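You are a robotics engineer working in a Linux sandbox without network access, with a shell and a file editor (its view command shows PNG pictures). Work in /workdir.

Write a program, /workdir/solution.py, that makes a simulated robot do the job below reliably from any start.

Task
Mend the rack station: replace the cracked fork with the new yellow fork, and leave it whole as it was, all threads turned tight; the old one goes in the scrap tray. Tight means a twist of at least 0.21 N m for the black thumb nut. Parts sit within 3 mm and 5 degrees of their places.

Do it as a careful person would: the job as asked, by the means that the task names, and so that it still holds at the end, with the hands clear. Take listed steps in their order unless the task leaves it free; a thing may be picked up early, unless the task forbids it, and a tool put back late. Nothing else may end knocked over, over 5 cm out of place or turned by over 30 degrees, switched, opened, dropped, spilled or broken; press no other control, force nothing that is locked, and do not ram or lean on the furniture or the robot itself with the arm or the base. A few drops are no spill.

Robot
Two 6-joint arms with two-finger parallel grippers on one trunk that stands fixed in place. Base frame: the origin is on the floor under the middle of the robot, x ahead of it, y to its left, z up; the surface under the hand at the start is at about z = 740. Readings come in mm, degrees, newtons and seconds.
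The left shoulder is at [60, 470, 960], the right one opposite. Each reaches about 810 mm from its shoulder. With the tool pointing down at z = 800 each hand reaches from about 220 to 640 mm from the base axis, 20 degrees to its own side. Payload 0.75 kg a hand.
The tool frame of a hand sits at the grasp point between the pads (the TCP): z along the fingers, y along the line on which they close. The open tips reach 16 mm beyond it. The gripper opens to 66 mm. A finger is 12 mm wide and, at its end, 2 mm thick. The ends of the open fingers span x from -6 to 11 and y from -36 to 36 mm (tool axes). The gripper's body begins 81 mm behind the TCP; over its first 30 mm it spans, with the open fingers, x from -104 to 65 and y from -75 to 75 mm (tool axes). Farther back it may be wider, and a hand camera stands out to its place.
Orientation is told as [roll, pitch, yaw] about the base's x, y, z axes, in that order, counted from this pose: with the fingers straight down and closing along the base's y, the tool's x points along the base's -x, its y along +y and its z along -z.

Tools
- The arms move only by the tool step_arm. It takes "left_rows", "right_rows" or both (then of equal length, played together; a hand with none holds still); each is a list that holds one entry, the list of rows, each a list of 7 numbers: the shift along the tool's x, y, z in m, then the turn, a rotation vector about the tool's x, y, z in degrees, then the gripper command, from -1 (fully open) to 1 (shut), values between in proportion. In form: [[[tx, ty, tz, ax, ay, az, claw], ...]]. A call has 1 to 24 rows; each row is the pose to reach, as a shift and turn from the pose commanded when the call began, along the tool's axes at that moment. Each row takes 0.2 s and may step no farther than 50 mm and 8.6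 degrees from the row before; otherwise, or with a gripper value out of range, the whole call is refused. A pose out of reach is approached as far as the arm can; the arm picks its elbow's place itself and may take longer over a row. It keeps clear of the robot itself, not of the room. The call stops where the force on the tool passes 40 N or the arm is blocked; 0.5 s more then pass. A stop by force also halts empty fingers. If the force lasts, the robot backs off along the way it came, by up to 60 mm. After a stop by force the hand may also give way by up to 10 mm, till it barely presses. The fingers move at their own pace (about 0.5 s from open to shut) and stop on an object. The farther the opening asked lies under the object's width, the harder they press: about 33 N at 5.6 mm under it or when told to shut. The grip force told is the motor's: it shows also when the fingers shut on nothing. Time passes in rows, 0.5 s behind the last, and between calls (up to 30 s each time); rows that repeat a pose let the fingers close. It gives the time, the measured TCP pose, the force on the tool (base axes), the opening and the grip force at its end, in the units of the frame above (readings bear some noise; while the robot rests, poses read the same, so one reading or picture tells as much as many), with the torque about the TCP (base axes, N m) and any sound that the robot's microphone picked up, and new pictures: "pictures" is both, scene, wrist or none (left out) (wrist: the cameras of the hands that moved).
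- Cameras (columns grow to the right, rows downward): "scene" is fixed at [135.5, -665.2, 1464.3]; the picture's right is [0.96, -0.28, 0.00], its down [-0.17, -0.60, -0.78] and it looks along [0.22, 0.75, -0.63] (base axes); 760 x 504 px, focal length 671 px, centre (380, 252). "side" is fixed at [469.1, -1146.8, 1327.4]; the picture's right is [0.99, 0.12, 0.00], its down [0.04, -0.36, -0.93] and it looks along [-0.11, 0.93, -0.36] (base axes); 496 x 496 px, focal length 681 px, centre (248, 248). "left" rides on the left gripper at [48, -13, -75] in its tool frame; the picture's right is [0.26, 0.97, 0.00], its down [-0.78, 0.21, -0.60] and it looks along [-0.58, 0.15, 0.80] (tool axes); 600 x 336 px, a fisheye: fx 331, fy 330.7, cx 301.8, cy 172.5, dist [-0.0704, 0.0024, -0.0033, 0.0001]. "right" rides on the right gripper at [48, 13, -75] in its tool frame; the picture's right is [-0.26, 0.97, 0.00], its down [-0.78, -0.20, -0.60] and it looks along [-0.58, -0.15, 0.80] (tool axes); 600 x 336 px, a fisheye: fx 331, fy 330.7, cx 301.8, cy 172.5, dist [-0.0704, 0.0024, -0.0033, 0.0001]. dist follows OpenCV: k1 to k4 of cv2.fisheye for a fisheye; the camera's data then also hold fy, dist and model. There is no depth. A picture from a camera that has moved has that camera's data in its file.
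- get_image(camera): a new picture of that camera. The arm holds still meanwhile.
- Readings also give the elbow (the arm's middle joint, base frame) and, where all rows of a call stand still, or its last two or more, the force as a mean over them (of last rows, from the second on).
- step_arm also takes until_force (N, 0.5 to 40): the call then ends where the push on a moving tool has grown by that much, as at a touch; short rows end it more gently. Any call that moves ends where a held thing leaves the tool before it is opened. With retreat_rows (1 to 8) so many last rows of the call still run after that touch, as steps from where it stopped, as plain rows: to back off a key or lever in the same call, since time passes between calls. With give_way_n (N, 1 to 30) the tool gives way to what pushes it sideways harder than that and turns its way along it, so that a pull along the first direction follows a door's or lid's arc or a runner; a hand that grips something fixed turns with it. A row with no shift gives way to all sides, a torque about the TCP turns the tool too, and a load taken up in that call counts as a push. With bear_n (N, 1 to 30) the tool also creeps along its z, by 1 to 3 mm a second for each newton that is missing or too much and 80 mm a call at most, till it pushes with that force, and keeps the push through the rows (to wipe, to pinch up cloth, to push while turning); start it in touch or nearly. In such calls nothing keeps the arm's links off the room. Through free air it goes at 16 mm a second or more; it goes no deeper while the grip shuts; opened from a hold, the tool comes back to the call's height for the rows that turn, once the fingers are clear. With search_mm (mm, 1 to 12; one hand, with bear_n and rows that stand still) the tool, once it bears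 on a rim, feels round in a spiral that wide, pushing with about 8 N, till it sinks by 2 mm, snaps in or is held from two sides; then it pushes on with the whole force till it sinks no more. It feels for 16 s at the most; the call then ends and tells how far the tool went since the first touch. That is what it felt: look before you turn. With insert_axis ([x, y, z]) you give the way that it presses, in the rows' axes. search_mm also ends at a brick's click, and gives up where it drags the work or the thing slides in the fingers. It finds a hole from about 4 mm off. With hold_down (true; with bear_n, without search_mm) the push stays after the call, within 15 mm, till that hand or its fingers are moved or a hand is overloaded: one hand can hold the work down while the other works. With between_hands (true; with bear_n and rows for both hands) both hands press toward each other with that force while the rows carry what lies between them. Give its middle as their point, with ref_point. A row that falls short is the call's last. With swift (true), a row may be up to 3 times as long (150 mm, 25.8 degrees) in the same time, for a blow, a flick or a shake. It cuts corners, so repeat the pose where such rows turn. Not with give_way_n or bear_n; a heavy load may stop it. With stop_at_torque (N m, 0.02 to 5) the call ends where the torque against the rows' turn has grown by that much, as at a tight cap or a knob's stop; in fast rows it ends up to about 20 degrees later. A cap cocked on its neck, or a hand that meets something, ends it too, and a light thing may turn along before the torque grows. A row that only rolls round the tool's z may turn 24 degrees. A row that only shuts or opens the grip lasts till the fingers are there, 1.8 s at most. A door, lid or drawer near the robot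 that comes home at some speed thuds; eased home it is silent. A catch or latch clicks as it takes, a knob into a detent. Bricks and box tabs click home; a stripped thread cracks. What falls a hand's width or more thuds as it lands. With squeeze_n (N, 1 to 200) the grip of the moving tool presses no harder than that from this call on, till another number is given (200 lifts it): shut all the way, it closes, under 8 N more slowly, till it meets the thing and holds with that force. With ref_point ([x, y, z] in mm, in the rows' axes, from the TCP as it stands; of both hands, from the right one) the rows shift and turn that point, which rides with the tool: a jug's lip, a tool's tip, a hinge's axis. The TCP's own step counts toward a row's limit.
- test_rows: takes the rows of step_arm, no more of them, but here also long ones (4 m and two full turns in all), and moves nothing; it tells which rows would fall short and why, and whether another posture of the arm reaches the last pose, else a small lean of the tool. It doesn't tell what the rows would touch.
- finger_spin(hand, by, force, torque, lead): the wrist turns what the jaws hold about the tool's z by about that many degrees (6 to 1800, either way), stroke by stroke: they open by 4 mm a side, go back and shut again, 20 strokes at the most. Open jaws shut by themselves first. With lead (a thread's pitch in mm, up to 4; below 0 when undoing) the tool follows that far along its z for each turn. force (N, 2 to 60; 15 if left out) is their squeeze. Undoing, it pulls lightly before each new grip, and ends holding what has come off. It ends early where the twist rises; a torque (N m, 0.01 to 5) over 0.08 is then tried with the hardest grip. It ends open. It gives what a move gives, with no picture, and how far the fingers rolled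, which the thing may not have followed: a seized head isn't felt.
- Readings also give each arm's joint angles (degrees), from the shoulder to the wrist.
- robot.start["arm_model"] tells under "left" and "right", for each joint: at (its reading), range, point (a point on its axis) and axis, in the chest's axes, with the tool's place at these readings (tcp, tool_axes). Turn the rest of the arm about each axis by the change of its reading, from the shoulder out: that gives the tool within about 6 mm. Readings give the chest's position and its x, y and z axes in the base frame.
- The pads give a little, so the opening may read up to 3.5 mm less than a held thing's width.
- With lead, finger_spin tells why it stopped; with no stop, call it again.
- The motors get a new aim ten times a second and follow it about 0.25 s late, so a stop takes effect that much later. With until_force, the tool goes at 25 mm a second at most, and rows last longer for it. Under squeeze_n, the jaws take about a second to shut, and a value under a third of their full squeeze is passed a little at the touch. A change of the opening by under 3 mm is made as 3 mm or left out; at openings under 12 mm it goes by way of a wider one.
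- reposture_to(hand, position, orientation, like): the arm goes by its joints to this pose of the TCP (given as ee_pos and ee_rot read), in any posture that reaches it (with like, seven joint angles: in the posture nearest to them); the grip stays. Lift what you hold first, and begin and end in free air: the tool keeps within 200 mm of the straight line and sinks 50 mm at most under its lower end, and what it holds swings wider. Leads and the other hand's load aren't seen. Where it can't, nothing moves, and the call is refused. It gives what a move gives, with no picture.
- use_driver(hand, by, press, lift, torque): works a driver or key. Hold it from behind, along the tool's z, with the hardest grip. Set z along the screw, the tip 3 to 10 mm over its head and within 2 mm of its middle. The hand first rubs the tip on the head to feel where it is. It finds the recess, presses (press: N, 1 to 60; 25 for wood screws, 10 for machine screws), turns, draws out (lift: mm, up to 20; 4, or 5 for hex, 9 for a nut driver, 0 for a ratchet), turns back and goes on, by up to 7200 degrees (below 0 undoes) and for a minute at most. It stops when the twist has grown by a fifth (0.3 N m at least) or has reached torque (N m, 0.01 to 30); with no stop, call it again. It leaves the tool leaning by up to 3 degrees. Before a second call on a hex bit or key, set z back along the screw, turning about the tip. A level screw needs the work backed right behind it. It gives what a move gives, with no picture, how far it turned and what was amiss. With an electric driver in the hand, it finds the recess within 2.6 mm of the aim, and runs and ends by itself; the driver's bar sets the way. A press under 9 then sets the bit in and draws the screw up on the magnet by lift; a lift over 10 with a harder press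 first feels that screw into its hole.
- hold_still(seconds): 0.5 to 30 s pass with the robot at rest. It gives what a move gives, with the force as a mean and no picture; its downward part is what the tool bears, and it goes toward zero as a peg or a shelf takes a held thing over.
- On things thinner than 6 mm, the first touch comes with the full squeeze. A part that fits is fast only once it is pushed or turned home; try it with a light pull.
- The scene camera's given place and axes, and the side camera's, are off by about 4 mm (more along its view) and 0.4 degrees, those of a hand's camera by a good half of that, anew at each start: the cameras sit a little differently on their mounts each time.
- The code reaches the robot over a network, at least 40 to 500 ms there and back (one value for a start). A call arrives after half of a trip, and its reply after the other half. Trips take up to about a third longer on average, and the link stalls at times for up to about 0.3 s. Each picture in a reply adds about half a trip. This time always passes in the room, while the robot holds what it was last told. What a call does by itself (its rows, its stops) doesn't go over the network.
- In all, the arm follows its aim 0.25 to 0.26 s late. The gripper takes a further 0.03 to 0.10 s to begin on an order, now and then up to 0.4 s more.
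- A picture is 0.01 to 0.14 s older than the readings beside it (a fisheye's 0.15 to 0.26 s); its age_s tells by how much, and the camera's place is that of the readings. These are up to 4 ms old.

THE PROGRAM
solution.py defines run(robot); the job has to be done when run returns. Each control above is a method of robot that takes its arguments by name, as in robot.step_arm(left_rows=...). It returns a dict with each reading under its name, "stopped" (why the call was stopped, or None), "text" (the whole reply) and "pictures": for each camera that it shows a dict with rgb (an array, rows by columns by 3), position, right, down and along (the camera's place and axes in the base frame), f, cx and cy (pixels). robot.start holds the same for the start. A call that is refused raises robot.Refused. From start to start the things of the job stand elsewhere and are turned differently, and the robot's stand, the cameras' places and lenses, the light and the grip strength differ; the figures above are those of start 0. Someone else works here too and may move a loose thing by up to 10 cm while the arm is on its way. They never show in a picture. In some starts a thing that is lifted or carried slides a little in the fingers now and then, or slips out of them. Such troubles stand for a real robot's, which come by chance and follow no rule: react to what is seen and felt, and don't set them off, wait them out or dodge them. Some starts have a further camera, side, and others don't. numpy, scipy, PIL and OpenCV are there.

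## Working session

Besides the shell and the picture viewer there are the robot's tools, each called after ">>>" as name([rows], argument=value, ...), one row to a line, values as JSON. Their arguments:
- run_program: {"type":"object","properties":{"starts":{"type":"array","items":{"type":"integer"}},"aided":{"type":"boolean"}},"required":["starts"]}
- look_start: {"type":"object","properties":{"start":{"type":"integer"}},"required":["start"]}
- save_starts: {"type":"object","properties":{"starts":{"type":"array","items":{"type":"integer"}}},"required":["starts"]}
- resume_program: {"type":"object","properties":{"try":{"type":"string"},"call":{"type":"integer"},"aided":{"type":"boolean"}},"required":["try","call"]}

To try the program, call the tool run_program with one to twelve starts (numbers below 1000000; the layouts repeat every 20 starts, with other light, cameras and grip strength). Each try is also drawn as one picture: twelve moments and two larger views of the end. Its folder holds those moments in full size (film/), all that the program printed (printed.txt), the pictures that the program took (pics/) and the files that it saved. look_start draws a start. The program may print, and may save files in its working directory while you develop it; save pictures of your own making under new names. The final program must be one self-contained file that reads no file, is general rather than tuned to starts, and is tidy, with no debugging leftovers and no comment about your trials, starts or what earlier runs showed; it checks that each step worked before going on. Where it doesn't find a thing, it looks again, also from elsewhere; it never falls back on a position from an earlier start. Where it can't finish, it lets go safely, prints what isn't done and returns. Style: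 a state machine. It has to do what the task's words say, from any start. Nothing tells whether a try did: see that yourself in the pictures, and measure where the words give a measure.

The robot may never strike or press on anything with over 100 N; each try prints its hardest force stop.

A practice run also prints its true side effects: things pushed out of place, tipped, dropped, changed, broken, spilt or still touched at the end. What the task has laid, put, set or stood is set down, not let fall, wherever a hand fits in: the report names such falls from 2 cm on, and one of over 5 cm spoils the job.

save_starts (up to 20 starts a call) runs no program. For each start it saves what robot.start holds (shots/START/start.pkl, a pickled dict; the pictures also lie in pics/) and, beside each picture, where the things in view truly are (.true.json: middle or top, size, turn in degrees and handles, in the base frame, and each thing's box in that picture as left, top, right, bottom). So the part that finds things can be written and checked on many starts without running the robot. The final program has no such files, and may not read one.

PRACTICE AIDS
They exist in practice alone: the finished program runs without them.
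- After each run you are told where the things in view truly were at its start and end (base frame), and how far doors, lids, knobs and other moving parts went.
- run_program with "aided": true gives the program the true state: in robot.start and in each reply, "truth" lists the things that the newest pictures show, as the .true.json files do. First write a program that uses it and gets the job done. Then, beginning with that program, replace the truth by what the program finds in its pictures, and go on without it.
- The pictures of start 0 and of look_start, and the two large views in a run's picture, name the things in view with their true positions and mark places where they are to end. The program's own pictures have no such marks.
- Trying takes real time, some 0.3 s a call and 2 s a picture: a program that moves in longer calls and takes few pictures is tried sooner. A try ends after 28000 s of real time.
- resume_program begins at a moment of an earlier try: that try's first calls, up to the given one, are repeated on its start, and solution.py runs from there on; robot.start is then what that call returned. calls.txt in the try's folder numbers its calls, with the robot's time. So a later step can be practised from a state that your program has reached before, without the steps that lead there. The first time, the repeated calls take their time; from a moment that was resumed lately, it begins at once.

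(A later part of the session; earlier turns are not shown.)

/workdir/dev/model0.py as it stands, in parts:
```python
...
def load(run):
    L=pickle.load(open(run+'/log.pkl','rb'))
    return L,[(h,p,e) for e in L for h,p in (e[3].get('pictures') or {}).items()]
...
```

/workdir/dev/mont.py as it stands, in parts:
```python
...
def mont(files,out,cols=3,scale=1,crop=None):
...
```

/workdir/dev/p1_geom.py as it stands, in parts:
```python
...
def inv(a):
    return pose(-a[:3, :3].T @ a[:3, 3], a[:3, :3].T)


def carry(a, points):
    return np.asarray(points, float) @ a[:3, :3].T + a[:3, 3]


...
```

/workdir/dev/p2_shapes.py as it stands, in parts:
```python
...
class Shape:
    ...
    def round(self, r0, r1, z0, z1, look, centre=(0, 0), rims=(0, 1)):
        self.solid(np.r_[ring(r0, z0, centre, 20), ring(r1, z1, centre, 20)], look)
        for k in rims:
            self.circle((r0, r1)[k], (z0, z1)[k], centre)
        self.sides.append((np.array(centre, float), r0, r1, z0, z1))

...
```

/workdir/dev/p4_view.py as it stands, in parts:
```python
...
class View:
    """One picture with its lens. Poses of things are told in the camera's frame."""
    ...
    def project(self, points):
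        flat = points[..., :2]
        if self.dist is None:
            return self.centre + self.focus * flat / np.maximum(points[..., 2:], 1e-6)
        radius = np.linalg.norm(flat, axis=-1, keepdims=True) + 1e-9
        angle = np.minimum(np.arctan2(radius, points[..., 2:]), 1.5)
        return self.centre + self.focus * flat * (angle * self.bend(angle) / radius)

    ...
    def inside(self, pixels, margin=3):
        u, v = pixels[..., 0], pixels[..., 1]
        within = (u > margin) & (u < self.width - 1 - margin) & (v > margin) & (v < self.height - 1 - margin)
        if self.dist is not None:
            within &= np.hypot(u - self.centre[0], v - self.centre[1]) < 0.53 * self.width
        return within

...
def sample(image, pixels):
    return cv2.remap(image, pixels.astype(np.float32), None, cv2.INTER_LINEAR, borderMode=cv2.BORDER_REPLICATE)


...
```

```bash
cd /workdir; cat dev/p5_arm.py
```

```text
# --------------------------------------------------------------------------
# The arms
# --------------------------------------------------------------------------

TOOL_LENGTH = 199.75
FULL_REACH = 604.5
WRIST_REACH = 601.0
FULL_GAP = 66.0
PLAY = np.array([0.22, 0.85, 0.3, 0.08, 0.15, 0.25])
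WANDER = np.array([1.0, 1.0, 1.0, 0.4, 0.4, 0.4])


class Chain:
    """An arm's six joints."""

    def __init__(self, model, chest):
        used = [k for k, axis in enumerate(model["axis"]) if any(axis)]
        self.used = used
        self.rest = np.array(model["at"], float)[used]
        self.limits = np.array(model["range"], float)[used]
        self.axes = unit(np.array(model["axis"], float)[used] @ chest[:3, :3].T)
        self.points = carry(chest, np.array(model["point"], float)[used])
        u, _, v = np.linalg.svd(np.array(model["tool_axes"], float).T)
        self.tool = chest @ pose(model["tcp"], u @ v)
        self.shoulder = self.points[1]

    def forward(self, joints):
        """The tool's pose, and how it is nudged by a degree of each joint."""
        link = np.eye(4)
        axes, points = [], []
        for axis, point, swing in zip(self.axes, self.points, turn(self.axes * (joints - self.rest)[:, None])):
            axes.append(link[:3, :3] @ axis)
            points.append(carry(link, point))
            link = link @ pose(point - swing @ point, swing)
        tool = link @ self.tool
        return tool, np.r_[np.radians(1) * np.cross(axes, tool[:3, 3] - points).T, np.array(axes).T]

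    def solve(self, target, joints):
        joints = np.array(joints, float)
        wrist = target[:3, 3] - TOOL_LENGTH * target[:3, 2] - self.shoulder
        target = pose(-unit(wrist) * max(np.linalg.norm(wrist) - FULL_REACH, 0)) @ target
        for _ in range(30):
            tool, jacobian = self.forward(joints)
            miss = between(tool, target)
            if np.abs(miss).max() < 0.003:
                break
            step = np.linalg.solve(jacobian.T @ jacobian + 1e-5 * np.eye(6), jacobian.T @ miss)
            joints += step * min(1, 15 / np.abs(step).max())
            joints[2] = max(joints[2], 14.0)
        return joints

    def stretch(self, tool):
        return np.linalg.norm(tool[:3, 3] - TOOL_LENGTH * tool[:3, 2] - self.shoulder)


class Arm:
    """One arm. Poses given to it are true ones; it allows for its own misreading and its joints' friction."""

    def __init__(self, robot, side):
        self.robot, self.side = robot, side
        start = robot.start
        u, _, v = np.linalg.svd(np.array(start["chest axes"], float).T)
        self.chain = Chain(start["arm_model"][side], pose(start["chest position"], u @ v))
        self.absorb(start)
        self.aim = self.read.copy()
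        self.claw = -1.0
        self.sag = np.array([0.0, -0.9, 0.4, 0.0, -0.2, 0.0])
        self.lead = np.zeros(6)
        self.bias = np.zeros(18)
        self.bias_doubt = spread(1.5, 1, 1, 2.5, 2.5, 2, 6, 6, 3, 1, 1, 1, *WANDER)
        self.last_seen = self.read.copy()
        view = View(start["pictures"][side])
        self.mount = inv(locate(view, fingers(self.gap), inv(view.told) @ self.read, spread(2, 2, 2.5, .25, .25, .25)).at)

    def absorb(self, reply):
        def value(name):
            return reply[f"{self.side}_{name}"]

        self.read = pose(value("ee_pos"), Rotation.from_euler("xyz", value("ee_rot"), degrees=True).as_matrix() @ DOWN)
        self.joints = self.chain.solve(self.read, np.array(value("joint angles"), float)[self.chain.used])
        self.gap, self.grip = value("finger_gap"), value("finger_force")
        self.force, self.torque = np.array(value("ft_force"), float), np.array(value("torque"), float)

    # What the arm reads against where it is.

    def bias_map(self, joints):
        return np.c_[self.chain.forward(joints)[1], np.eye(6), np.eye(6)]

    @property
    def tool(self):
        return nudge(self.read, self.bias_map(self.joints) @ self.bias)

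    def as_read(self, target):
        read, joints = target, self.joints
        for _ in range(3):
            joints = self.chain.solve(read, joints)
            read = nudge(target, -self.bias_map(joints) @ self.bias)
        return read

    def wander(self):
        """Lets the local part of the misreading fade with the way travelled."""
        step = between(self.last_seen, self.read)
        kept = np.exp(-(1.0 + np.linalg.norm(step[:3]) + np.linalg.norm(step[3:])) / 150)
        fade = np.r_[np.ones(12), np.full(6, kept)]
        self.bias *= fade
        self.bias_doubt *= np.outer(fade, fade)
        self.bias_doubt[12:, 12:] += (1 - kept ** 2) * spread(*WANDER)
        self.last_seen = self.read.copy()

    def tool_doubt(self):
        mapping = self.bias_map(self.joints)
        return mapping @ self.bias_doubt @ mapping.T

    def learn(self, tool, doubt):
        """Takes in that the tool is at this pose, which leaves this doubt."""
        mapping = self.bias_map(self.joints)
        before = self.tool_doubt()
        gain = self.bias_doubt @ mapping.T @ np.linalg.inv(before)
        self.bias = self.bias + gain @ (between(self.read, tool) - mapping @ self.bias)
        self.bias_doubt = self.bias_doubt - gain @ (before - doubt) @ gain.T

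    # Seeing.

    def look(self):
        view = View(self.robot.get_image(camera=self.side)["pictures"][self.side])
        view.blockers = [(shape, inv(self.mount) @ place) for shape, place in fingers(self.gap)]
        self.wander()
        return view

    def sight(self, view, group, at, doubt=np.zeros((6, 6)), others=(), least=0.5):
        """Finds a group near the pose at, and learns from that where the tool is. Gives its pose and the fit."""
        tool, own = self.tool, self.tool_doubt()
        back = inv(tool @ self.mount)
        turned = np.kron(np.eye(2), back[:3, :3])
        lever = np.eye(6)
        lever[:3, 3:] = np.radians(1) * np.cross(np.eye(3), at[:3, 3] - tool[:3, 3]).T
        moved = -turned @ lever
        prior = moved @ own @ moved.T + turned @ doubt @ turned.T
        fit = locate(view, group, back @ at, prior, [(shape, back @ place) for shape, place in others])
        if fit.score < least:
            return None, fit
        known = np.linalg.inv(prior)
        at = nudge(at, doubt @ turned.T @ known @ between(back @ at, fit.at))
        gain = own @ moved.T @ known
        self.learn(at @ inv(self.mount @ fit.at), own - gain @ (prior - fit.doubt) @ gain.T)
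        return at, fit

    # Moving.

    def within_reach(self, target, lift=0.0):
        """The target, leant about the TCP as little as lets the arm reach it and a lift above it."""
        axis = unit(np.cross(target[:3, 3] - self.chain.shoulder, UP))
        for lean in np.arange(0, 45, 0.5):
            leant = nudge(target, np.r_[0, 0, 0, lean * axis])
            if self.chain.stretch(self.as_read(raised(leant, lift))) <= WRIST_REACH:
                break
        return leant

    def send(self, aims, **options):
        """Plays commanded poses as rows."""
        rows = []
        for aim in aims:
            step = inv(self.aim) @ aim
            rows.append([*map(float, step[:3, 3] / 1000), *map(float, turn_of(step)), float(self.claw)])
        reply = self.robot.step_arm(**{f"{self.side}_rows": [rows]}, **options)
        self.absorb(reply)
        self.aim = self.read if reply["stopped"] or "out of reach" in reply["text"] else aims[-1]
        return reply

    def play_joints(self, path, **options):
        """Plays commanded joint angles, in as many rows and calls as they need."""
        aims, last = [], self.aim
        for joints in path:
            step = between(last, self.chain.forward(joints)[0])
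            count = int(max(np.linalg.norm(step[:3]) / 48, np.linalg.norm(step[3:]) / 8.2)) + 1
            aims += [nudge(last, step * (k + 1) / count) for k in range(count)]
            last = aims[-1]
        for k in range(0, len(aims), 24):
            reply = self.send(aims[k:k + 24], **options)
            if self.aim is self.read:
                break
        return reply

    def follow(self, way, free=True, **options):
        """Goes through these joint angles, each joint led by its friction's play; free moves teach the sag."""
        begin, path = self.joints, []
        for before, joints in zip([begin, *way], way):
            self.lead = np.clip(self.lead + (joints - before) / 0.1, -1, 1)
            path.append(joints + self.sag + self.lead * PLAY)
        reply = self.play_joints(path, **options)
        self.trace = (begin, way[-1], self.joints, path[-1], self.lead)
        if free and not reply["stopped"]:
            short = way[-1] - self.joints
            self.sag += 0.5 * short / max(1.0, np.abs(short).max() / 1.5)
        return reply

    def go(self, target, pace=25.0, free=True, **options):
        """Goes straight to the target."""
        step = between(self.read, self.as_read(self.within_reach(target)))
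        count = int(max(np.linalg.norm(step[:3]) / pace, np.linalg.norm(step[3:]) / 6)) + 1
        joints, way = self.joints, []
        for share in [*np.arange(1, count) / count, 1 - 0.4 / count, 1 - 0.1 / count, 1, 1]:
            joints = self.chain.solve(nudge(self.read, step * share), joints)
            way.append(joints)
        return self.follow(way, free, **options)

    def settle(self, target, flat=0.7, height=1.0, tries=6):
        """Comes at the target anew from just above until it is met."""
        goal = self.as_read(target)
        joints = self.chain.solve(goal, self.joints)
        back = joints - self.chain.solve(raised(goal, 5), joints) + (0.2, 0.3, 0, 0.2, 0, 0.4)
        for k in range(tries + 1):
            miss = between(self.read, goal)
            self.tries = k
            if np.linalg.norm(miss[:2]) <= flat and abs(miss[2]) <= height and np.abs(miss[3:]).max() <= flat:
                return True
            if k < tries:
                self.follow([joints - back * share for share in (1, 1, 1, 0.8, 0.6, 0.45, 0.3, 0.2, 0.1, 0.05, 0, 0)])
        return False

    @property
    def twist(self):
        """Where the wrist stands in its range, clockwise from above."""
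        return self.joints[5] * np.sign(self.chain.axes[5] @ self.chain.tool[:3, 2])

    def roll(self, angle, pace=23.0, **options):
        """Turns the wrist alone; above zero is clockwise from above."""
        count = int(abs(angle) / pace) + 1
        return self.send([self.aim @ pose(matrix=turn((0, 0, angle * (k + 1) / count))) for k in range(count)], **options)

    def fingers_to(self, gap, **options):
        self.claw = 1 - 2 * gap / FULL_GAP
        return self.send([self.aim] * 2, **options)


def raised(a, height):
    return pose((0, 0, height)) @ a


def hand_at(x, y, z, yaw, lean=0.0):
    """The tool pointing down, its fingers swung by lean away from its camera's side."""
    return upright(x, y, z, yaw) @ pose(matrix=turn((0, -lean, 0)) @ DOWN)
```

```bash
cd /workdir; cat dev/xh.py dev/x1.py dev/rec.py dev/base.py dev/o.sh dev/pics.py
```

```text
class X:
    def __init__(s,robot):
        s.robot=robot
        s.tr={t['name']:t for t in robot.start['truth']}
        c=s.tr['clamp bar']['centre']; s.S=upright(c[0],c[1],740)
        s.seats=dict(fork=(OLD_FORK,pose((0,0,70))),bar=(BAR,pose((0,0,84))),left=(NUT,pose((0,48,96))),right=(NUT,pose((0,-48,96))),holder=(HOLDER,pose((-60,0,28))))
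        s.R=Arm(robot,'right'); s.L=Arm(robot,'left'); s.a=s.R
    def st(s,tag,rep=None):
        arm=s.a; t=inv(s.S)@arm.tool
        say(len(REC.log)-1,tag,t[:3,3].round(1),'yaw %.1f tilt %.1f'%(yaw_of(t@pose(matrix=DOWN)),tilt_of(t)),'F',arm.force,'Tz %.2f'%arm.torque[2],'gap',arm.gap,'a-r',between(arm.read,arm.aim)[:3].round(1),(rep['stopped'] or '') if rep else '', rep.get('sound','') if rep else '')
    def go(s,T,quiet=False,**k):
        r=s.a.go(T,**k)
        if not quiet or r['stopped']: s.st('go',r)
    def see(s,quiet=True):
        arm=s.a; v=arm.look(); t0=arm.tool
        at,f=arm.sight(v,[(BASE,pose())]+list(s.seats.values()),s.S,least=.4)
        if not quiet or f.score<.55: say(len(REC.log)-1,'see %.2f n%d'%(f.score,f.count),between(t0,arm.tool))
        return v
    def truth(s,w): say('   ',[(t['centre'],t['foot_top_z'],t['yaw'],t['tilt']) for t in REC.log[-1][2]['truth'] if w in t['name']])
    def away(s,arm):
        g=1 if arm.side=='left' else -1
        arm.go(arm.within_reach(raised(arm.tool,max(0,960-arm.tool[2,3])))); arm.go(hand_at(260,250*g,1050,-30*g),pace=40)
    def reach(s,G,up=70):
        s.go(s.a.within_reach(raised(G,up)),1); s.see(); s.go(s.a.within_reach(raised(G,25)),1); s.see(); s.go(G,1,pace=10); s.see(); s.a.settle(G,.9,1.5); s.st('settled %d'%s.a.tries)
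    def put(s,P,gap=66,up=130):
        s.go(s.a.within_reach(raised(P,up)),1); s.go(raised(P,8),1); s.a.settle(raised(P,8),1.5,1.5)
        for z in (4,1,-2,-4): s.go(raised(P,z),z>0,pace=3,free=False)
        s.a.fingers_to(gap); s.go(s.a.within_reach(raised(P,up)),1); s.a.fingers_to(66)
    def holder_out(s,spot):
        a=s.a; G=a.within_reach(s.S@hand_at(-60,0,104,60))
        s.go(a.within_reach(raised(G,110)),1); s.see(); s.reach(G,75)
        a.fingers_to(0)
        for x in (-8,-16,-24,-32,-42,-55): s.go(pose((x,0,1.5))@G,1,pace=4,free=False)
        del s.seats['holder']
        s.put(pose((spot[0]+60,spot[1],-28))@G,up=85); s.see(); s.truth('holder')
    def unscrew(s,g):
        a=s.a; G=a.within_reach(s.S@hand_at(0,48*g,121,-50*g),25)
        s.reach(G); s.see(); del s.seats[a.side]
        a.fingers_to(42)
        for k in range(12):
            a.roll(160-a.twist)
            T=raised(G,k*1.1); T=T@pose(matrix=turn((0,0,turn_of(inv(T)@a.tool)[2])))
            a.settle(T,1.5,2.5,3); say('tries',a.tries,a.sag)
            a.fingers_to(0)
            r=a.roll(-160-a.twist); s.st('rolled',r)
            if k>=5:
                z0=a.tool[2,3]; T=a.tool; s.go(raised(T,10),free=False)
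                if a.tool[2,3]>z0+4: break
                s.go(T,1,free=False)
            a.fingers_to(42)
        a.go(raised(a.tool,15)); a.roll(-a.twist); s.see(); s.truth('nut')
    def loose(s,shape,at,sig=(3,3,.01,.01,.01,3),others=None):
        v=s.see(); oth=[(sh,s.S@p) for sh,p in [(BASE,pose())]+list(s.seats.values())]
        new,f=s.a.sight(v,[(shape,pose())],at,spread(*sig),oth,least=.4); say(len(REC.log)-1,'loose %.2f n%d'%(f.score,f.count),between(at,new) if new is not None else None)
        return at if new is None else new
    def held(s,shape,h,v,sig=(1.5,1,1.5,1.5,3,1.5)):
        a=s.a; back=inv(a.tool@a.mount); R=np.kron(np.eye(2),inv(a.mount)[:3,:3])
        oth=[(sh,back@s.S@p) for sh,p in [(BASE,pose())]+list(s.seats.values())]
        f=locate(v,[(shape,pose())],inv(a.mount)@h,R@spread(*sig)@R.T,oth); new=a.mount@f.at
        say(len(REC.log)-1,'held %.2f n%d'%(f.score,f.count),between(h,new),np.sqrt(np.diag(R.T@f.doubt@R)))
        return new if f.score>.4 else h

def run(robot):
    x=X(robot); x.away(x.L); x.holder_out((-170,-200)); S=x.S
    x.unscrew(-1); x.put(S@hand_at(-170,-20,25,60),45,150); x.away(x.R)
    a=x.a=x.L
    x.unscrew(1); x.put(S@hand_at(-30,220,25,0),45,150)
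    G=a.within_reach(S@hand_at(0,10,104,-90),35); say('lean',tilt_of(G))
    a.fingers_to(45); x.reach(G); x.see(False); a.fingers_to(0); x.st('shut'); x.see(False); del x.seats['bar']
    h=inv(a.tool)@S@pose((0,0,84))
    for z in (8,20,40): x.go(raised(G,z),pace=5,free=False)
    h=x.held(BAR,h,x.see(False)); x.truth('bar')
    x.put(S@upright(-190,200,0)@inv(h),45,130); x.see(); x.truth('bar')
    for yaw,p in ((0,(-20,20,140)),(-60,(-10,20,130))):
        x.go(a.within_reach(S@hand_at(*p,yaw))); x.see(False)
    G=a.within_reach(S@hand_at(-14,0,89,0,20),30); say('lean',tilt_of(G))
    x.reach(G); x.see(False); a.fingers_to(0); x.st('shut'); x.see(False); del x.seats['fork']
    h=inv(a.tool)@S@pose((0,0,70))
    for z in (8,20,50): x.go(raised(G,z),pace=5,free=False)
    h=x.held(OLD_FORK,h,x.see(False)); x.truth('cracked')
    x.go(S@upright(-90,0,125)@inv(h))
    x.put(S@upright(-80,-30,0,20)@inv(h),66,130); x.see(); x.truth('cracked')
    for yaw,p in ((0,(-20,10,135,0)),(-60,(-10,10,135,0)),(0,(-10,20,135,25)),(-90,(0,20,135,20)),(0,(-14,0,100,20))):
        x.go(a.within_reach(S@hand_at(*p[:3],yaw,p[3]))); x.see(False)
    x.go(a.within_reach(S@hand_at(-30,20,160,0)))
    t=x.tr['yellow fork']; F=upright(*t['centre'][:2],740,t['yaw']+90)@pose((30,0,0)); g=hand_at(-14,0,18,0,20)
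    x.go(a.within_reach(raised(F@g,140))); F=x.loose(NEW_FORK,F)
    x.go(a.within_reach(raised(F@g,60))); F=x.loose(NEW_FORK,F)
    x.go(a.within_reach(raised(F@g,22))); F=x.loose(NEW_FORK,F)
    x.go(F@g,pace=5); a.settle(F@g,1,1.5); x.st('at fork'); F=x.loose(NEW_FORK,F); a.fingers_to(0); x.st('shut')
    h=inv(a.tool)@F; x.go(raised(a.tool,130)); h=x.held(NEW_FORK,h,x.see(False))
    seat=S@pose((0,0,70))
    for z in (55,25,14):
        x.go(raised(seat,z)@inv(h)); h=x.held(NEW_FORK,h,x.see(False)); x.truth('yellow')
    for k in range(6):
        a.settle(raised(seat,13)@inv(h),.6,1.5); h=x.held(NEW_FORK,h,x.see(False)); say('rel',between(seat,a.tool@h))
        for z in (10,7,4,1,-2): 
            x.go(raised(seat,z)@inv(h),1,pace=2,free=False); say('  rel',z,between(seat,a.tool@h),a.force)
        h=x.held(NEW_FORK,h,x.see(False)); x.truth('yellow')
        if between(seat,a.tool@h)[2]<2: break
    a.fingers_to(66); x.go(raised(a.tool,50)); x.see(); x.truth('yellow')
import pickle as _pk, traceback as _tb, sys as _sys
class _Rec:
    def __init__(s,r): s.__dict__['r']=r; s.__dict__['log']=[('start',{},r.start)]
    def __getattr__(s,n):
        a=getattr(s.r,n)
        if n in('start','Refused'): return a
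        def f(**k):
            res=a(**k); s.log.append((n,k,res)); return res
        return f
_out=open('out.txt','w')
def say(*a): print(*a,file=_out,flush=True)
np.set_printoptions(precision=2,suppress=True,linewidth=200)
_run=run
def run(robot):
    R=_Rec(robot)
    globals()['REC']=R
    try: _run(R)
    except Exception: say(_tb.format_exc()); print(_tb.format_exc()[-900:])
    finally: _pk.dump(R.log,open('log.pkl','wb'))

_follow=Arm.follow; _tr=[]
def _f(self,way,free=True,**o):
    r=_follow(self,way,free,**o); _tr.append((self.side,len(REC.log)-1,free,self.gap,*self.trace)); _pk.dump(_tr,open('trace.pkl','wb')); return r
Arm.follow=_f
exec(open('/workdir/dev/model0.py').read()); exec(open('/workdir/dev/p3_parts.py').read()); exec(open('/workdir/dev/p5_arm.py').read())
def log(run):
    import glob
    return pickle.load(open(sorted(glob.glob('/workdir/runs/%s*/log.pkl'%run))[0],'rb'))
class Fake:
    def __init__(s,start): s.start=start
def replay(L,side):
    """yields index, arm (absorbed), commanded joints"""
    a=Arm(Fake(L[0][2]),side)
    for i,(n,k,r) in enumerate(L):
        if n=='step_arm' and side+'_rows' in k:
            row=np.array(k[side+'_rows'][0][-1]); a.aim=a.aim@pose(row[:3]*1000,turn(row[3:6])); a.absorb(r)
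            yield i,a,a.chain.solve(a.aim,a.joints),r
SEATS=dict(fork=(OLD_FORK,pose((0,0,70))),bar=(BAR,pose((0,0,84))),left=(NUT,pose((0,48,96))),right=(NUT,pose((0,-48,96))),holder=(HOLDER,pose((-60,0,28))))
def sights(L,verbose=False):
    """replays the KF; yields index, arm, view, seats, station pose, fit, correction"""
    tr={t['name']:t for t in L[0][2]['truth']}; c=tr['clamp bar']['centre']; S=upright(c[0],c[1],740)
    want=dict(fork=('cracked fork',(-30,0,77)),bar=('clamp bar',(0,0,90)),left=('black thumb nut',(0,48,105)),right=('black thumb nut',(0,-48,105)),holder=('empty tool holder',(-60,0,91)))
    seats=dict(SEATS); F=Fake(L[0][2]); arms={h:Arm(F,h) for h in ('left','right')}
    for i,(n,k,r) in enumerate(L):
        if 'left_ee_pos' in r:
            for a in arms.values(): a.absorb(r)
        if n=='get_image' and k['camera'] in arms:
            a=arms[k['camera']]; F.get_image=lambda camera:r
            for key,(name,p) in want.items():
                d=[np.linalg.norm(t['centre']-carry(S,p)) for t in r['truth'] if t['name']==name]
                if key in seats and d and min(d)>1.8 and (name!='black thumb nut' or min(d)<60 or len(d)==2): del seats[key]
            v=a.look(); t0=a.tool; at,f=a.sight(v,[(BASE,pose())]+list(seats.values()),S,least=.35)
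            yield i,a,v,dict(seats),S,f,between(t0,a.tool)
sed 's/  */ /g; s/\.0,/,/g; s/\.0\]/]/g; s/\[ /[/g; s/ \]/]/g; s/(the readings.*//; s/the force on the tool passed its limit/FORCE/' /workdir/runs/$1*/out.txt | cut -c1-${2:-170}
import sys; exec(open('/workdir/dev/base.py').read())
L=log(sys.argv[1]); sc=float(sys.argv[3]); ims=[]
for i in sys.argv[4:]:
    for h,p in L[int(i)][2]['pictures'].items():
        im=cv2.resize(np.ascontiguousarray(p['rgb']),None,fx=sc,fy=sc,interpolation=cv2.INTER_CUBIC); cv2.putText(im,i,(3,18),0,.6,(0,255,0),2); ims.append(im)
mont(ims,'v/m.png',int(sys.argv[2]))
```

```bash
cd /workdir; cat dev/model0.py dev/parmodel.py dev/mont.py; ls runs runs/014*; python3 - <<'E'
import json
print(json.dumps(json.load(open(sorted(__import__('glob').glob('shots/0/pics/*scene.true.json'))[0])))[:3500])
E
```

```text
import sys; sys.path.insert(0,'/workdir/dev')
exec(open('/workdir/dev/p1_geom.py').read()); exec(open('/workdir/dev/p2_shapes.py').read()); exec(open('/workdir/dev/p4_view.py').read())
import pickle
from scipy.optimize import least_squares
from mont import mont
np.set_printoptions(precision=2,suppress=True,linewidth=200)
def load(run):
    L=pickle.load(open(run+'/log.pkl','rb'))
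    return L,[(h,p,e) for e in L for h,p in (e[3].get('pictures') or {}).items()]
def draw(view,items,scale=2,gamma=.8):
    im=cv2.resize((255*(view.rgb/255)**gamma).astype(np.uint8),None,fx=scale,fy=scale,interpolation=cv2.INTER_CUBIC)
    for pts,col in items:
        for u in pts: cv2.circle(im,tuple(np.round(((u+.5)*scale-.5)*16).astype(int).tolist()),12,col,-1,cv2.LINE_AA,4)
    return im
def toolpose(r,h): return pose(r[h+'_ee_pos'],Rotation.from_euler('xyz',r[h+'_ee_rot'],degrees=True).as_matrix()@DOWN)
from scipy.spatial import cKDTree
def jac(view,at,points,normals):
    Q=carry(at,points); u=view.project(Q); arm=Q-at[:3,3]
    g=np.stack([np.sum((view.project(Q+.05*e)-u)*normals,1)/.05 for e in np.eye(3)],1)
    return np.c_[g,np.radians(1)*np.cross(arm,g)]
def allpts(group,at):
    P,T=[],[]
    for sh,pl in group:
        a,b=sh.edges_from(inv(at@pl)[:3,3]); P.append(carry(pl,a)); T.append(b@pl[:3,:3].T)
    return np.concatenate(P),np.concatenate(T)
def calibrate(par,free,items,poses,prior,build,sched,psig=3.,verbose=True):
    """items: (view, key, extra); poses[key] camera<-body ; prior[key]=(pose,cov); build(par,extra)->group"""
    keys=list(poses); par=dict(par); par0=dict(par)
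    for reach,blur in sched:
        n=len(free)+6*len(keys); H=np.zeros((n,n)); g=np.zeros(n); tot=[]
        cache={}
        def B(name,extra):
            k=(name,repr(extra))
            if k not in cache:
                q=dict(par)
                if name: q[name]+=.2
                cache[k]=build(q,extra)
            return cache[k]
        for view,key,extra in items:
            at=poses[key]; G=B(None,extra); E=Edges(view,G,at)
            if len(E.points)<5: continue
            way,q=E.match(at,reach,blur); w=E.weights*q/(1+(way/(.3*reach))**2)**2*.5
            J=np.zeros((len(way),n)); o=len(free)+6*keys.index(key); Jp=jac(view,at,E.points,E.normals); J[:,o:o+6]=Jp
            P0,T0=allpts(G,at); i0=cKDTree(P0).query(E.points)[1]
            for j,name in enumerate(free):
                P1,T1=allpts(B(name,extra),at)
                if len(P1)==len(P0): d=P1[i0]-E.points
                else:
                    i1=cKDTree(np.c_[P1,5*T1]).query(np.c_[E.points,5*T0[i0]])[1]; d=P1[i1]-E.points
                tt=T0[i0]; d-=np.sum(d*tt,1)[:,None]*tt
                J[:,j]=np.sum((d@at[:3,:3].T)*Jp[:,:3],1)/.2
            H+=J.T@(J*w[:,None]); g+=J.T@(w*way); tot.append(np.sum(q*(np.abs(way)<1))/q.sum())
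        for j,name in enumerate(free): H[j,j]+=1/psig**2; g[j]+=(par0[name]-par[name])/psig**2
        for i,k in enumerate(keys):
            o=len(free)+6*i; I=np.linalg.inv(prior[k][1]); H[o:o+6,o:o+6]+=I; g[o:o+6]+=I@between(poses[k],prior[k][0])
        x=np.linalg.solve(H,g)
        for j,name in enumerate(free): par[name]+=x[j]
        for i,k in enumerate(keys): poses[k]=nudge(poses[k],x[len(free)+6*i:][:6])
        if verbose: print(reach,'inl %.2f'%np.mean(tot))
    sd=np.sqrt(np.diag(np.linalg.inv(H)))
    print(', '.join('%s=%.2f(%.2f)'%(k,par[k],s) for k,s in zip(free,sd)))
    return par
def plot(series,out,cols=2,W=800,H=300):
    ims=[]
    for title,ys in series:
        im=np.full((H,W,3),255,np.uint8); al=np.concatenate(ys); lo,hi=al.min(),al.max()+1e-9
        for g in np.linspace(lo,hi,5):
            y=int(H-20-(g-lo)/(hi-lo)*(H-40)); cv2.line(im,(0,y),(W,y),(220,220,220)); cv2.putText(im,'%.2f'%g,(2,y),0,.4,(0,0,0))
        for y,c in zip(ys,[(200,0,0),(0,0,220),(0,150,0),(0,0,0)]):
            p=np.c_[np.linspace(45,W-10,len(y)),H-20-(np.array(y)-lo)/(hi-lo)*(H-40)].astype(np.int32); cv2.polylines(im,[p],False,c,1,cv2.LINE_AA)
            for u in p: cv2.circle(im,tuple(u.tolist()),2,c,-1)
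        cv2.putText(im,title,(60,14),0,.5,(0,0,0)); ims.append(im)
    mont(ims,out,cols)
exec(open('/workdir/dev/model0.py').read()); exec(open('/workdir/dev/p3_parts.py').read())
PAR=dict(px=30.,py=86.,pz=6.,bx=23.,by=66.,ly0=-61.,ly1=-27.,lz0=41.,lz1=57.,sr=4.,sz=110.,hubr=8.5,hubz=6.,nr=14.7,nz=19.,bore=4.,
  sx=-23.,fz=10.,slot=18.,tipx=-82.,tipo=26.,tipi=23.,ko=-76.,ki=-72.,holey=14.,holer=3.5,holex=0.,
  flr=23.5,flat=21.,fl1=84.,lo1=69.,lo0=65.,gr=17.5,t0=15.9,t1=9.,tz=132.,pr=8.,pz1=137.,kr=5.5,kz=153.,hexr=19.,hz0=32.,hz1=50.,neck=14.,nose=14.,pinr=3.,pinz=80.,barh=4.5)
def mk_base(p):
    s=Shape()
    s.box(-p['px'],p['px'],-p['py'],p['py'],0,p['pz'],BLACK)
    s.box(-p['bx'],p['bx'],-p['by'],p['by'],p['pz'],70,WHITE)
    x=-p['bx']-.05
    s.solid([(a,b,c) for a in (x,x+.02) for b in (p['ly0'],p['ly1']) for c in (p['lz0'],p['lz1'])],BLACK)
    q=[(x,p['ly0'],p['lz0']),(x,p['ly1'],p['lz0']),(x,p['ly1'],p['lz1']),(x,p['ly0'],p['lz1'])]
    for a,b in zip(q,q[1:]+q[:1]): s.edge(a,b)
    for y in (-48,48):
        s.round(p['sr'],p['sr'],70,p['sz'],STEEL,(0,y),rims=(0,)); s.round(p['sr'],p['sr2'],p['sz'],p['sz']+1,STEEL,(0,y),rims=(1,))
    for y in (-1,1): s.round(p['pinr'],p['pinr'],70,p['pinz'],STEEL,(p['holex'],y*p['holey']),rims=(0,)); s.round(p['pinr'],p['pinr2'],p['pinz'],p['pinz']+1,STEEL,(p['holex'],y*p['holey']),rims=(1,))
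    return s
def mk_bar(p):
    s=Shape(); s.box(-12,12,-62,62,0,12,STEEL); [s.spot(p['barh'],12,(0,y),BLACK) for y in (-48,48)]; return s
def mk_nut(p):
    s=Shape(1.5); s.round(p['hubr'],p['hubr'],0,p['hubz'],BLACK,rims=(0,)); s.round(p['nr'],p['nr'],p['hubz'],p['nz'],BLACK); return s
def mk_fork(p,look):
    s=Shape(); s.box(p['sx'],22,-28,28,0,14,look)
    A=np.radians(np.linspace(0,90,7))
    for g in (-1,1):
        arc=[(-60+p['slot']*np.cos(a),g*p['slot']*np.sin(a)) for a in A]
        line=arc+[(p['ki'],g*p['slot']),(p['tipx'],g*p['tipi']),(p['tipx'],g*p['tipo']),(p['ko'],g*28),(p['sx'],g*28)]
        for z in (0,p['fz']): s.outline(line,z,False)
        s.prism(line[6:11]+[(-60,g*28)],0,p['fz'],look,False)
        for k in (0,2,4): s.prism([arc[k],arc[k+2],(arc[k+2][0],g*28),(p['sx'],g*28),(p['sx'],arc[k][1])],0,p['fz'],look,False)
        c=(p['holex'],g*p['holey'])
        s.solid(np.r_[ring(p['holer'],14.02,c),ring(p['holer'],14.04,c)],DARK_STEEL); s.circle(p['holer'],14.04,c)
    return s
def mk_holder(p):
    s=Shape()
    for z0,z1 in ((p['fz']+70,p['fl1']),(p['lo0'],p['lo1'])):
        R=ring(p['flr'],0,count=24); R[:,0]=np.clip(R[:,0],-p['flat'],p['flat'])
        s.solid(np.r_[R+(0,0,z0),R+(0,0,z1)],BEIGE)
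        for z in (z0,z1):
            s.circle(p['flr'],z,keep=lambda q:np.abs(q[:,0])<20.5)
            for g in (-1,1): s.edge((g*p['flat'],-10,z),(g*p['flat'],10,z))
    s.round(p['gr'],p['gr'],p['lo1'],p['fz']+70,DARK_STEEL,rims=())
    s.round(p['t0'],p['t1'],p['fl1'],p['tz'],OLIVE)
    s.round(p['pr'],p['pr'],p['tz'],p['pz1'],BLACK)
    s.round(3.5,3.5,p['pz1'],p['kz']-6,BLACK,rims=())
    s.round(p['kr'],p['kr'],p['kz']-6,p['kz']-2,BLACK)
    s.round(p['neck'],p['neck'],p['hz1'],p['lo0'],DARK_STEEL,rims=())
    s.round(p['hexr'],p['hexr'],p['hz0'],p['hz1'],BLACK)
    s.round(p['nose'],p['nose'],28,p['hz0'],BLACK,rims=(0,))
    return s
_c={}
def memo(f,p,*a):
    class Spy(dict):
        def __getitem__(s,k): used.add(k); return dict.__getitem__(s,k)
    for used_,vals,res in _c.setdefault((f.__name__,a),[]):
        if all(p[k]==v for k,v in zip(used_,vals)): return res
    used=set(); res=f(Spy(p),*a); u=sorted(used); _c[f.__name__,a]=_c[f.__name__,a][-40:]+[(u,[p[k] for k in u],res)]; return res
def build(p,what):
    G=[]
    if 'B' in what: G.append((memo(mk_base,p),pose()))
    if 'b' in what: G.append((memo(mk_bar,p),pose((0,0,84))))
    if 'l' in what: G.append((memo(mk_nut,p),pose((0,48,96))))
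    if 'r' in what: G.append((memo(mk_nut,p),pose((0,-48,96))))
    if 'f' in what: G.append((memo(mk_fork,p,OCHRE),pose((0,0,70))))
    if 'y' in what: G.append((memo(mk_fork,p,YELLOW),pose((0,0,70))))
    if 'h' in what: G.append((memo(mk_holder,p),pose((-60,0,0))))
    return G
def mount(d,h):
    v=View(d['pictures'][h]); g=inv(v.told)@toolpose(d,h)
    f=locate(v,fingers(d[h+'_finger_gap']),g,spread(2,2,2.5,.25,.25,.25)); return inv(f.at),f.score
def tool_doubt(cam,tool,body,C):
    """doubt of a body in the camera frame from the doubt C of the tool in the world"""
    R=cam[:3,:3].T; G=np.zeros((6,6)); G[:3,:3]=G[3:,3:]=-R; G[:3,3:]=np.radians(1)*R@np.cross(np.eye(3),body[:3,3]-tool[:3,3])
    return G@C@G.T

PAR.update(px=29.8,py=84.8,pz=6.2,bx=24.6,by=65.6,ly0=-60.3,ly1=-25.8,lz0=38.7,lz1=55.3,sr=3.9,sr2=3.,sz=109.,pinr2=2.,pinz=79.,sx=-23.8,slot=18.5,ki=-73,tipi=21.6,ko=-76.2,holer=3.2,barh=4.8)
import sys,glob
from PIL import Image, ImageDraw
def mont(files,out,cols=3,scale=1,crop=None):
    ims=[Image.open(f).convert('RGB') if isinstance(f,str) else Image.fromarray(f) for f in files]
    if crop: ims=[i.crop(crop) for i in ims]
    if scale!=1: ims=[i.resize((int(i.width*scale),int(i.height*scale)),Image.BICUBIC) for i in ims]
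    w=max(i.width for i in ims);h=max(i.height for i in ims)
    W=Image.new('RGB',(w*cols,h*((len(ims)+cols-1)//cols)))
    for k,i in enumerate(ims):
        ImageDraw.Draw(i).text((4,h-14),files[k].split('/')[-1] if isinstance(files[k],str) else str(k),fill=(0,255,0))
        W.paste(i,((k%cols)*w,(k//cols)*h))
    W.save(out)
if __name__=='__main__':
    mont(sys.argv[3:],'/workdir/v/m.png',int(sys.argv[1]),float(sys.argv[2]))
runs:
002_start0
003_start2
003_start4
004_start2
005_start14
006_start14
007_start0
008_start0
009_start0
010_start0
011_start0
012_start0
013_start0
014_start0

runs/014_start0:
calls.txt
film
film.png
log.pkl
out.txt
pics
printed.txt
solution.py
trace.pkl
{"time_s": 0.0, "things": [{"name": "yellow fork", "centre": [335.0, 98.0, 747.0], "size": [56.0, 104.0, 14.0], "yaw": 46.0, "tilt": 0, "foot_top_z": [740.0, 754.0], "box": [330, 272, 404, 320]}, {"name": "clamp bar", "centre": [455.0, -10.0, 830.0], "size": [124.0, 24.0, 12.0], "yaw": -90.0, "tilt": 0, "foot_top_z": [824.0, 836.0], "box": [444, 258, 493, 319]}, {"name": "empty tool holder", "centre": [395.0, -10.0, 831.0], "size": [47.0, 42.0, 125.0], "yaw": -90.0, "tilt": 0, "foot_top_z": [768.0, 893.0], "box": [411, 257, 444, 332]}, {"name": "black thumb nut", "centre": [455.0, 38.0, 845.0], "size": [30.0, 30.0, 19.0], "yaw": -90.0, "tilt": 0, "foot_top_z": [836.0, 855.0], "box": [445, 246, 466, 266]}, {"name": "black thumb nut", "centre": [455.0, -58.0, 845.0], "size": [30.0, 30.0, 19.0], "yaw": -90.0, "tilt": 0, "foot_top_z": [836.0, 855.0], "box": [470, 288, 493, 309]}, {"name": "cracked fork", "centre": [425.0, -10.0, 817.0], "size": [56.0, 104.0, 14.0], "yaw": -90.0, "tilt": 0, "foot_top_z": [810.0, 824.0], "box": [407, 274, 482, 320]}, {"name": "fork scrap", "top": [440.0, -210.0,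 744.0], "size": [114.0, 174.0], "yaw": -90.0}, {"name": "scrap tray", "centre": [440.0, -210.0, 752.0], "size": [120.0, 180.0, 25.0], "yaw": -90.0, "tilt": 0, "foot_top_z": [740.0, 765.0], "box": [430, 379, 596, 494]}, {"name": "flange disc", "centre": [355.0, -380.0, 744.0], "size": [56.0, 56.0, 8.0], "yaw": -90.0, "tilt": 0, "foot_top_z": [740.0, 748.0]}, {"name": "long sanding strip", "centre": [460.0, -380.0, 763.0], "size": [50.0, 8.0, 35.0], "yaw": 0.0, "tilt": 0, "foot_top_z": [746.0, 781.0]}, {"name": "rack station leaflet", "centre": [637.0, -10.0, 873.0], "size": [420.0, 193.0, 265.0], "yaw": -90.0, "tilt": 0, "foot_top_z": [740.0, 1005.0], "box": [464, 90, 750, 427]}, {"name": "long sanding strip", "centre": [460.0, -418.0, 763.0], "size": [50.0, 8.0, 35.0], "yaw": 0.0, "tilt": 0, "foot_top_z": [746.0, 781.0]}]}
```

View /workdir/start0/pics/000_scene.png

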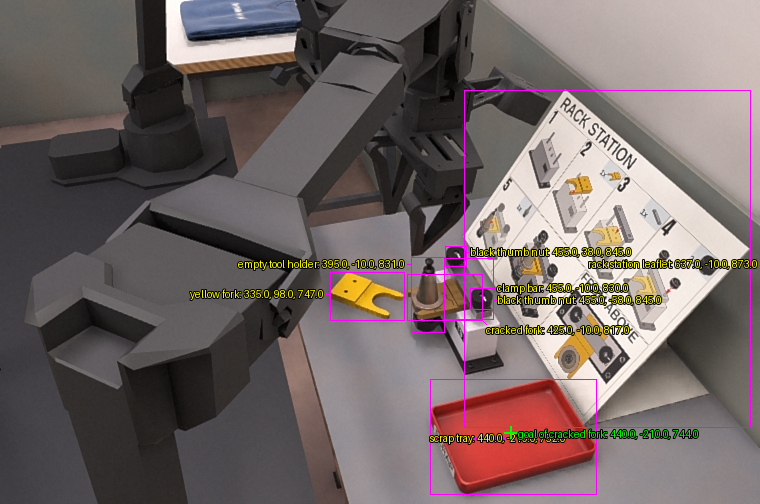

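```bash
cd /workdir; python3 - <<'E'
import pickle,json,glob,numpy as np,sys,cv2
sys.path.insert(0,'dev')
from mont import mont
ims=[]
for n in range(20):
    t=json.load(open(sorted(glob.glob(f'shots/{n}/pics/*scene.true.json'))[0]))['things']
    d={x['name']:x for x in t}; s=np.array(d['clamp bar']['centre'][:2])
    f=d['yellow fork']; tr=d['scrap tray']
    print(n,s,'fork',np.array(f['centre'][:2])-s,(f['yaw']+90+180)%360-180,'tray',np.array(tr['centre'][:2])-s,tr['yaw'],'leaf',np.array(d['rack station leaflet']['centre'][:2])-s,d['rack station leaflet']['yaw'],[(x['name'][:6],*(np.array(x['centre'][:2])-s).astype(int).tolist()) for x in t if 'centre' in x and x['name'] not in('clamp bar','yellow fork','scrap tray','rack station leaflet','empty tool holder','black thumb nut','cracked fork')])
    st=pickle.load(open(f'shots/{n}/start.pkl','rb')); im=cv2.resize(st['pictures']['scene']['rgb'],None,fx=.5,fy=.5,interpolation=cv2.INTER_AREA); ims.append(im)
mont(ims,'v/m.png',5)
print(st['arm_model']['left']['range'])
E
```

```text
0 [455. -10.] fork [-120.  108.] 136.0 tray [ -15. -200.] -90.0 leaf [182.   0.] -90.0 [('flange', -100, -370), ('long s', 5, -370), ('long s', 5, -408)]
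1 [455. -10.] fork [-91. 134.] -139.0 tray [ -15. -200.] -90.0 leaf [182.   0.] -90.0 [('flange', -100, -370), ('long s', 5, -370), ('long s', 5, -408), ('long s', 5, -446), ('flange', -100, -460), ('long s', 5, -465), ('long s', 5, -484)]
2 [455.  40.] fork [-164.  -98.] -76.0 tray [ -15. -200.] -90.0 leaf [183.  17.] -90.0 [('flange', -100, -370), ('long s', 5, -370)]
3 [455. -60.] fork [-96. 144.] -1.0 tray [ -15. -200.] -90.0 leaf [182.   0.] -90.0 [('long s', 5, -370), ('flange', -100, -370), ('long s', 5, -408), ('long s', 5, -446), ('flange', -100, -460), ('long s', 5, -465), ('long s', 5, -484)]
4 [405. -10.] fork [-50. 206.] -170.0 tray [ -15. -200.] -90.0 leaf [182.   0.] -90.0 [('long s', 5, -370), ('flange', -100, -370), ('long s', 5, -408), ('long s', 5, -446), ('flange', -100, -460)]
5 [455. -60.] fork [-107.   90.] -2.0 tray [ -15. -200.] -90.0 leaf [182.   0.] -90.0 [('long s', 5, -370), ('flange', -100, -370), ('long s', 5, -408), ('long s', 5, -446), ('flange', -100, -460), ('long s', 5, -465), ('long s', 5, -484)]
6 [455.  90.] fork [-38. 202.] 78.0 tray [ -15. -200.] -90.0 leaf [182.   0.] -90.0 [('flange', -100, -370), ('long s', 5, -370), ('long s', 5, -408)]
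7 [455. -60.] fork [-57. 187.] -69.0 tray [-104.  -42.] -177.0 leaf [151. -47.] -89.0 [('flange', -100, -370), ('long s', 5, -370)]
8 [ 405. -110.] fork [ -6. 152.] -34.0 tray [ -15. -200.] -90.0 leaf [182.   0.] -90.0 [('long s', 5, -370), ('flange', -100, -370), ('long s', 5, -408), ('long s', 5, -446)]
9 [405. -10.] fork [-45. 153.] -1.0 tray [ -15. -200.] -90.0 leaf [182.   0.] -90.0 [('long s', 5, -370), ('flange', -100, -370), ('long s', 5, -408), ('long s', 5, -446), ('flange', -100, -460), ('long s', 5, -465), ('long s', 5, -484)]
10 [455. -60.] fork [-55. 161.] -157.0 tray [ -15. -200.] -90.0 leaf [182.   0.] -90.0 [('long s', 5, -370), ('flange', -100, -370), ('long s', 5, -408), ('long s', 5, -446), ('flange', -100, -460), ('long s', 5, -465), ('long s', 5, -484)]
11 [405. -60.] fork [ 11. 184.] 109.0 tray [ -15. -200.] -90.0 leaf [182.   0.] -90.0 [('long s', 5, -370), ('flange', -100, -370)]
12 [405.  90.] fork [-87. 227.] -47.0 tray [ -15. -200.] -90.0 leaf [186.   7.] -90.0 [('flange', -100, -370), ('long s', 5, -370), ('long s', 5, -408)]
13 [405. -10.] fork [-73. 209.] -42.0 tray [ -15. -200.] -90.0 leaf [182.   0.] -90.0 [('long s', 5, -370), ('flange', -100, -370), ('long s', 5, -408)]
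14 [ 505. -110.] fork [-75. 228.] -137.0 tray [ -15. -200.] -90.0 leaf [182.   0.] -90.0 []
15 [455.  90.] fork [ -9. 183.] 33.0 tray [ -15. -200.] -90.0 leaf [182.   0.] -90.0 [('flange', -100, -370), ('long s', 5, -370), ('long s', 5, -408), ('flange', -100, -460)]
16 [455.  40.] fork [-108.  188.] 45.0 tray [ -15. -200.] -90.0 leaf [182.   0.] -90.0 [('flange', -100, -370), ('long s', 5, -370), ('long s', 5, -408), ('long s', 5, -446), ('flange', -100, -460), ('long s', 5, -465)]
17 [405.  40.] fork [-93. 148.] -53.0 tray [ -15. -200.] -90.0 leaf [182.   0.] -90.0 [('long s', 5, -370), ('flange', -100, -370), ('long s', 5, -408), ('long s', 5, -446), ('flange', -100, -460), ('long s', 5, -465), ('long s', 5, -484)]
18 [455. -60.] fork [-112.  125.] 159.0 tray [ -15. -200.] -90.0 leaf [182.   0.] -90.0 [('long s', 5, -370), ('flange', -100, -370), ('long s', 5, -408), ('long s', 5, -446), ('long s', 5, -465), ('flange', -100, -460), ('long s', 5, -484)]
19 [455.  40.] fork [-163.    3.] 90.0 tray [ -15. -200.] -90.0 leaf [182.   0.] -90.0 [('flange', -100, -370), ('long s', 5, -370), ('long s', 5, -408), ('long s', 5, -446), ('flange', -100, -460), ('long s', 5, -465)]
[[-175.0, 175.0], [-104.0, 70.0], [0.0, 0.0], [2.0, 178.0], [-175.0, 175.0], [-105.0, 126.0], [-175.0, 175.0]]
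```

View /workdir/v/m.png

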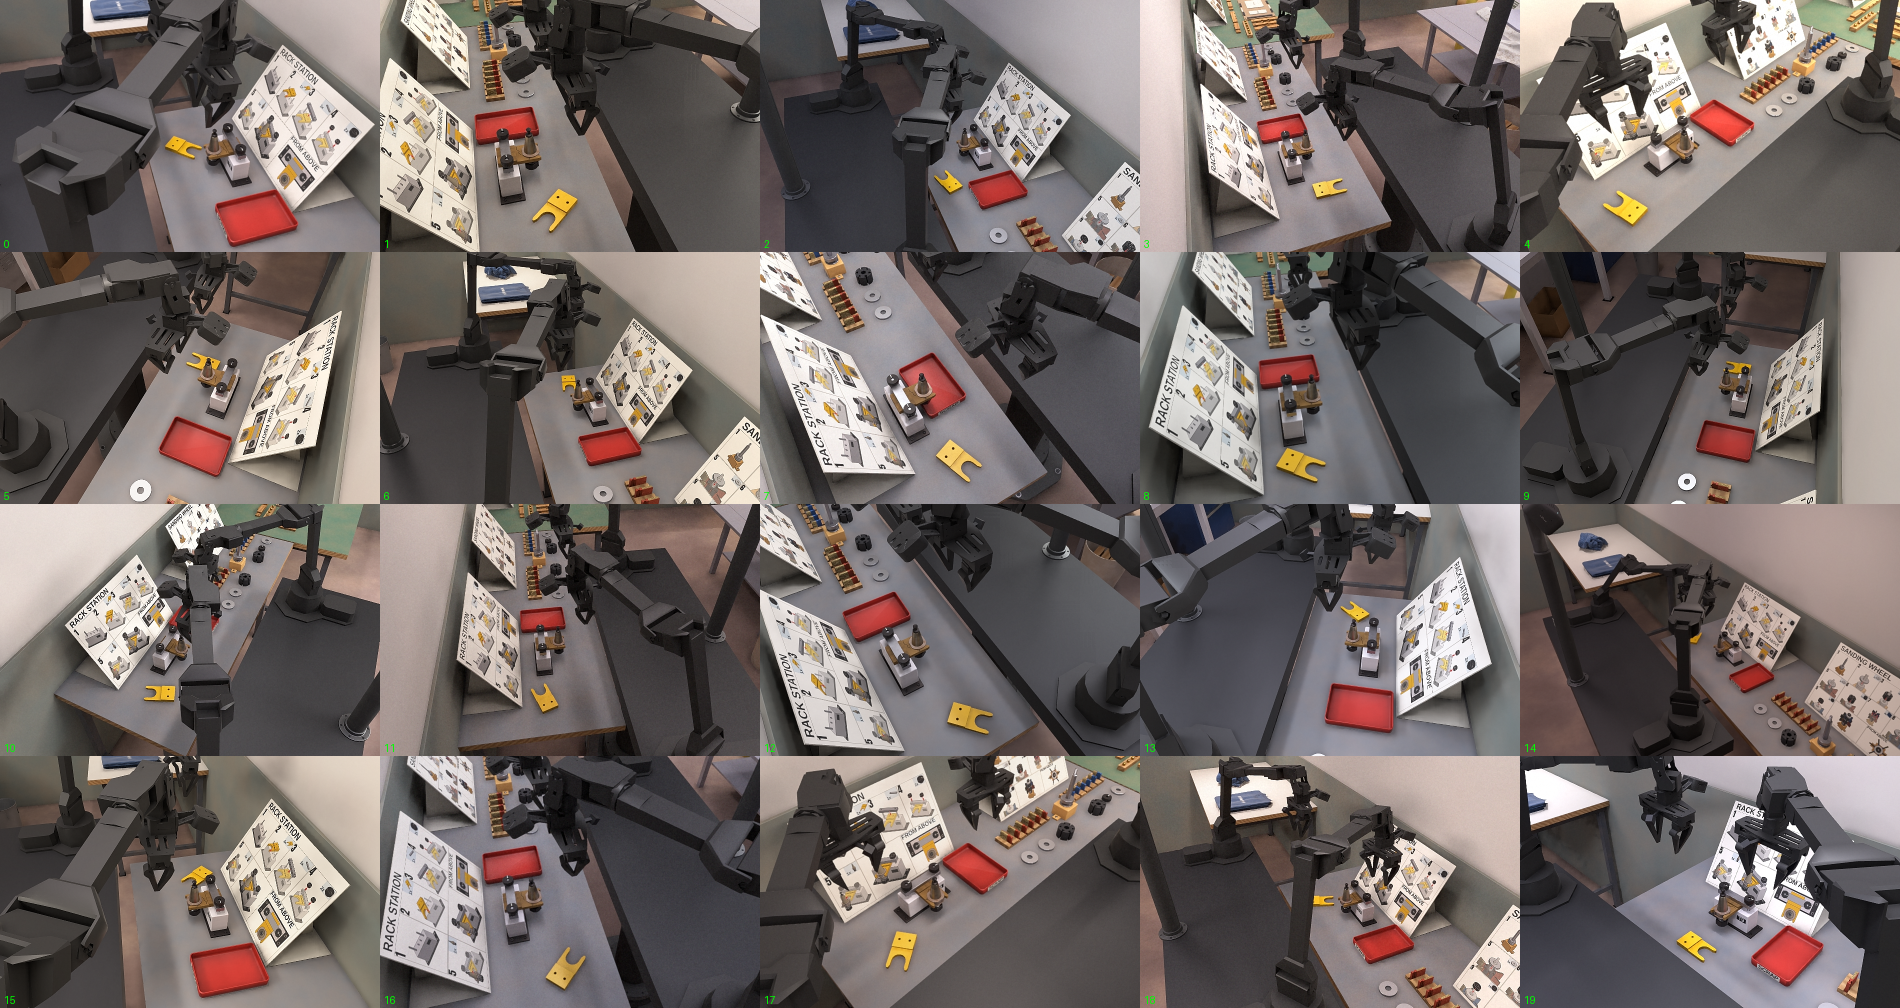

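```bash
cd /workdir; cat > dev/t.py <<'E'
exec(open('/workdir/dev/base.py').read())
ims=[]
for n in (4,5,7,8,11,17,19,13):
    st=pickle.load(open(f'shots/{n}/start.pkl','rb')); v=View(st['pictures']['scene'])
    X,Y=np.meshgrid(np.arange(600,50,-1.5),np.arange(400,-400,-1.5),indexing='ij'); P=np.stack([X,Y,740+0*X],-1)
    u=v.project(carry(inv(v.told),P)); im=sample(v.rgb,u); im[~v.inside(u)]=0; im=(255*(im/255)**.6).astype(np.uint8)
    for x in range(100,600,100): cv2.line(im,(0,int((600-x)/1.5)),(15,int((600-x)/1.5)),(0,255,0)); cv2.putText(im,str(x),(16,int((600-x)/1.5)),0,.4,(0,255,0))
    cv2.putText(im,'%d %s'%(n,v.told[:3,3].round()),(100,15),0,.5,(0,0,255),2)
    ims.append(im)
mont(ims,'v/m.png',4,.9)
E
python3 dev/t.py
```

```text
(no output)
```

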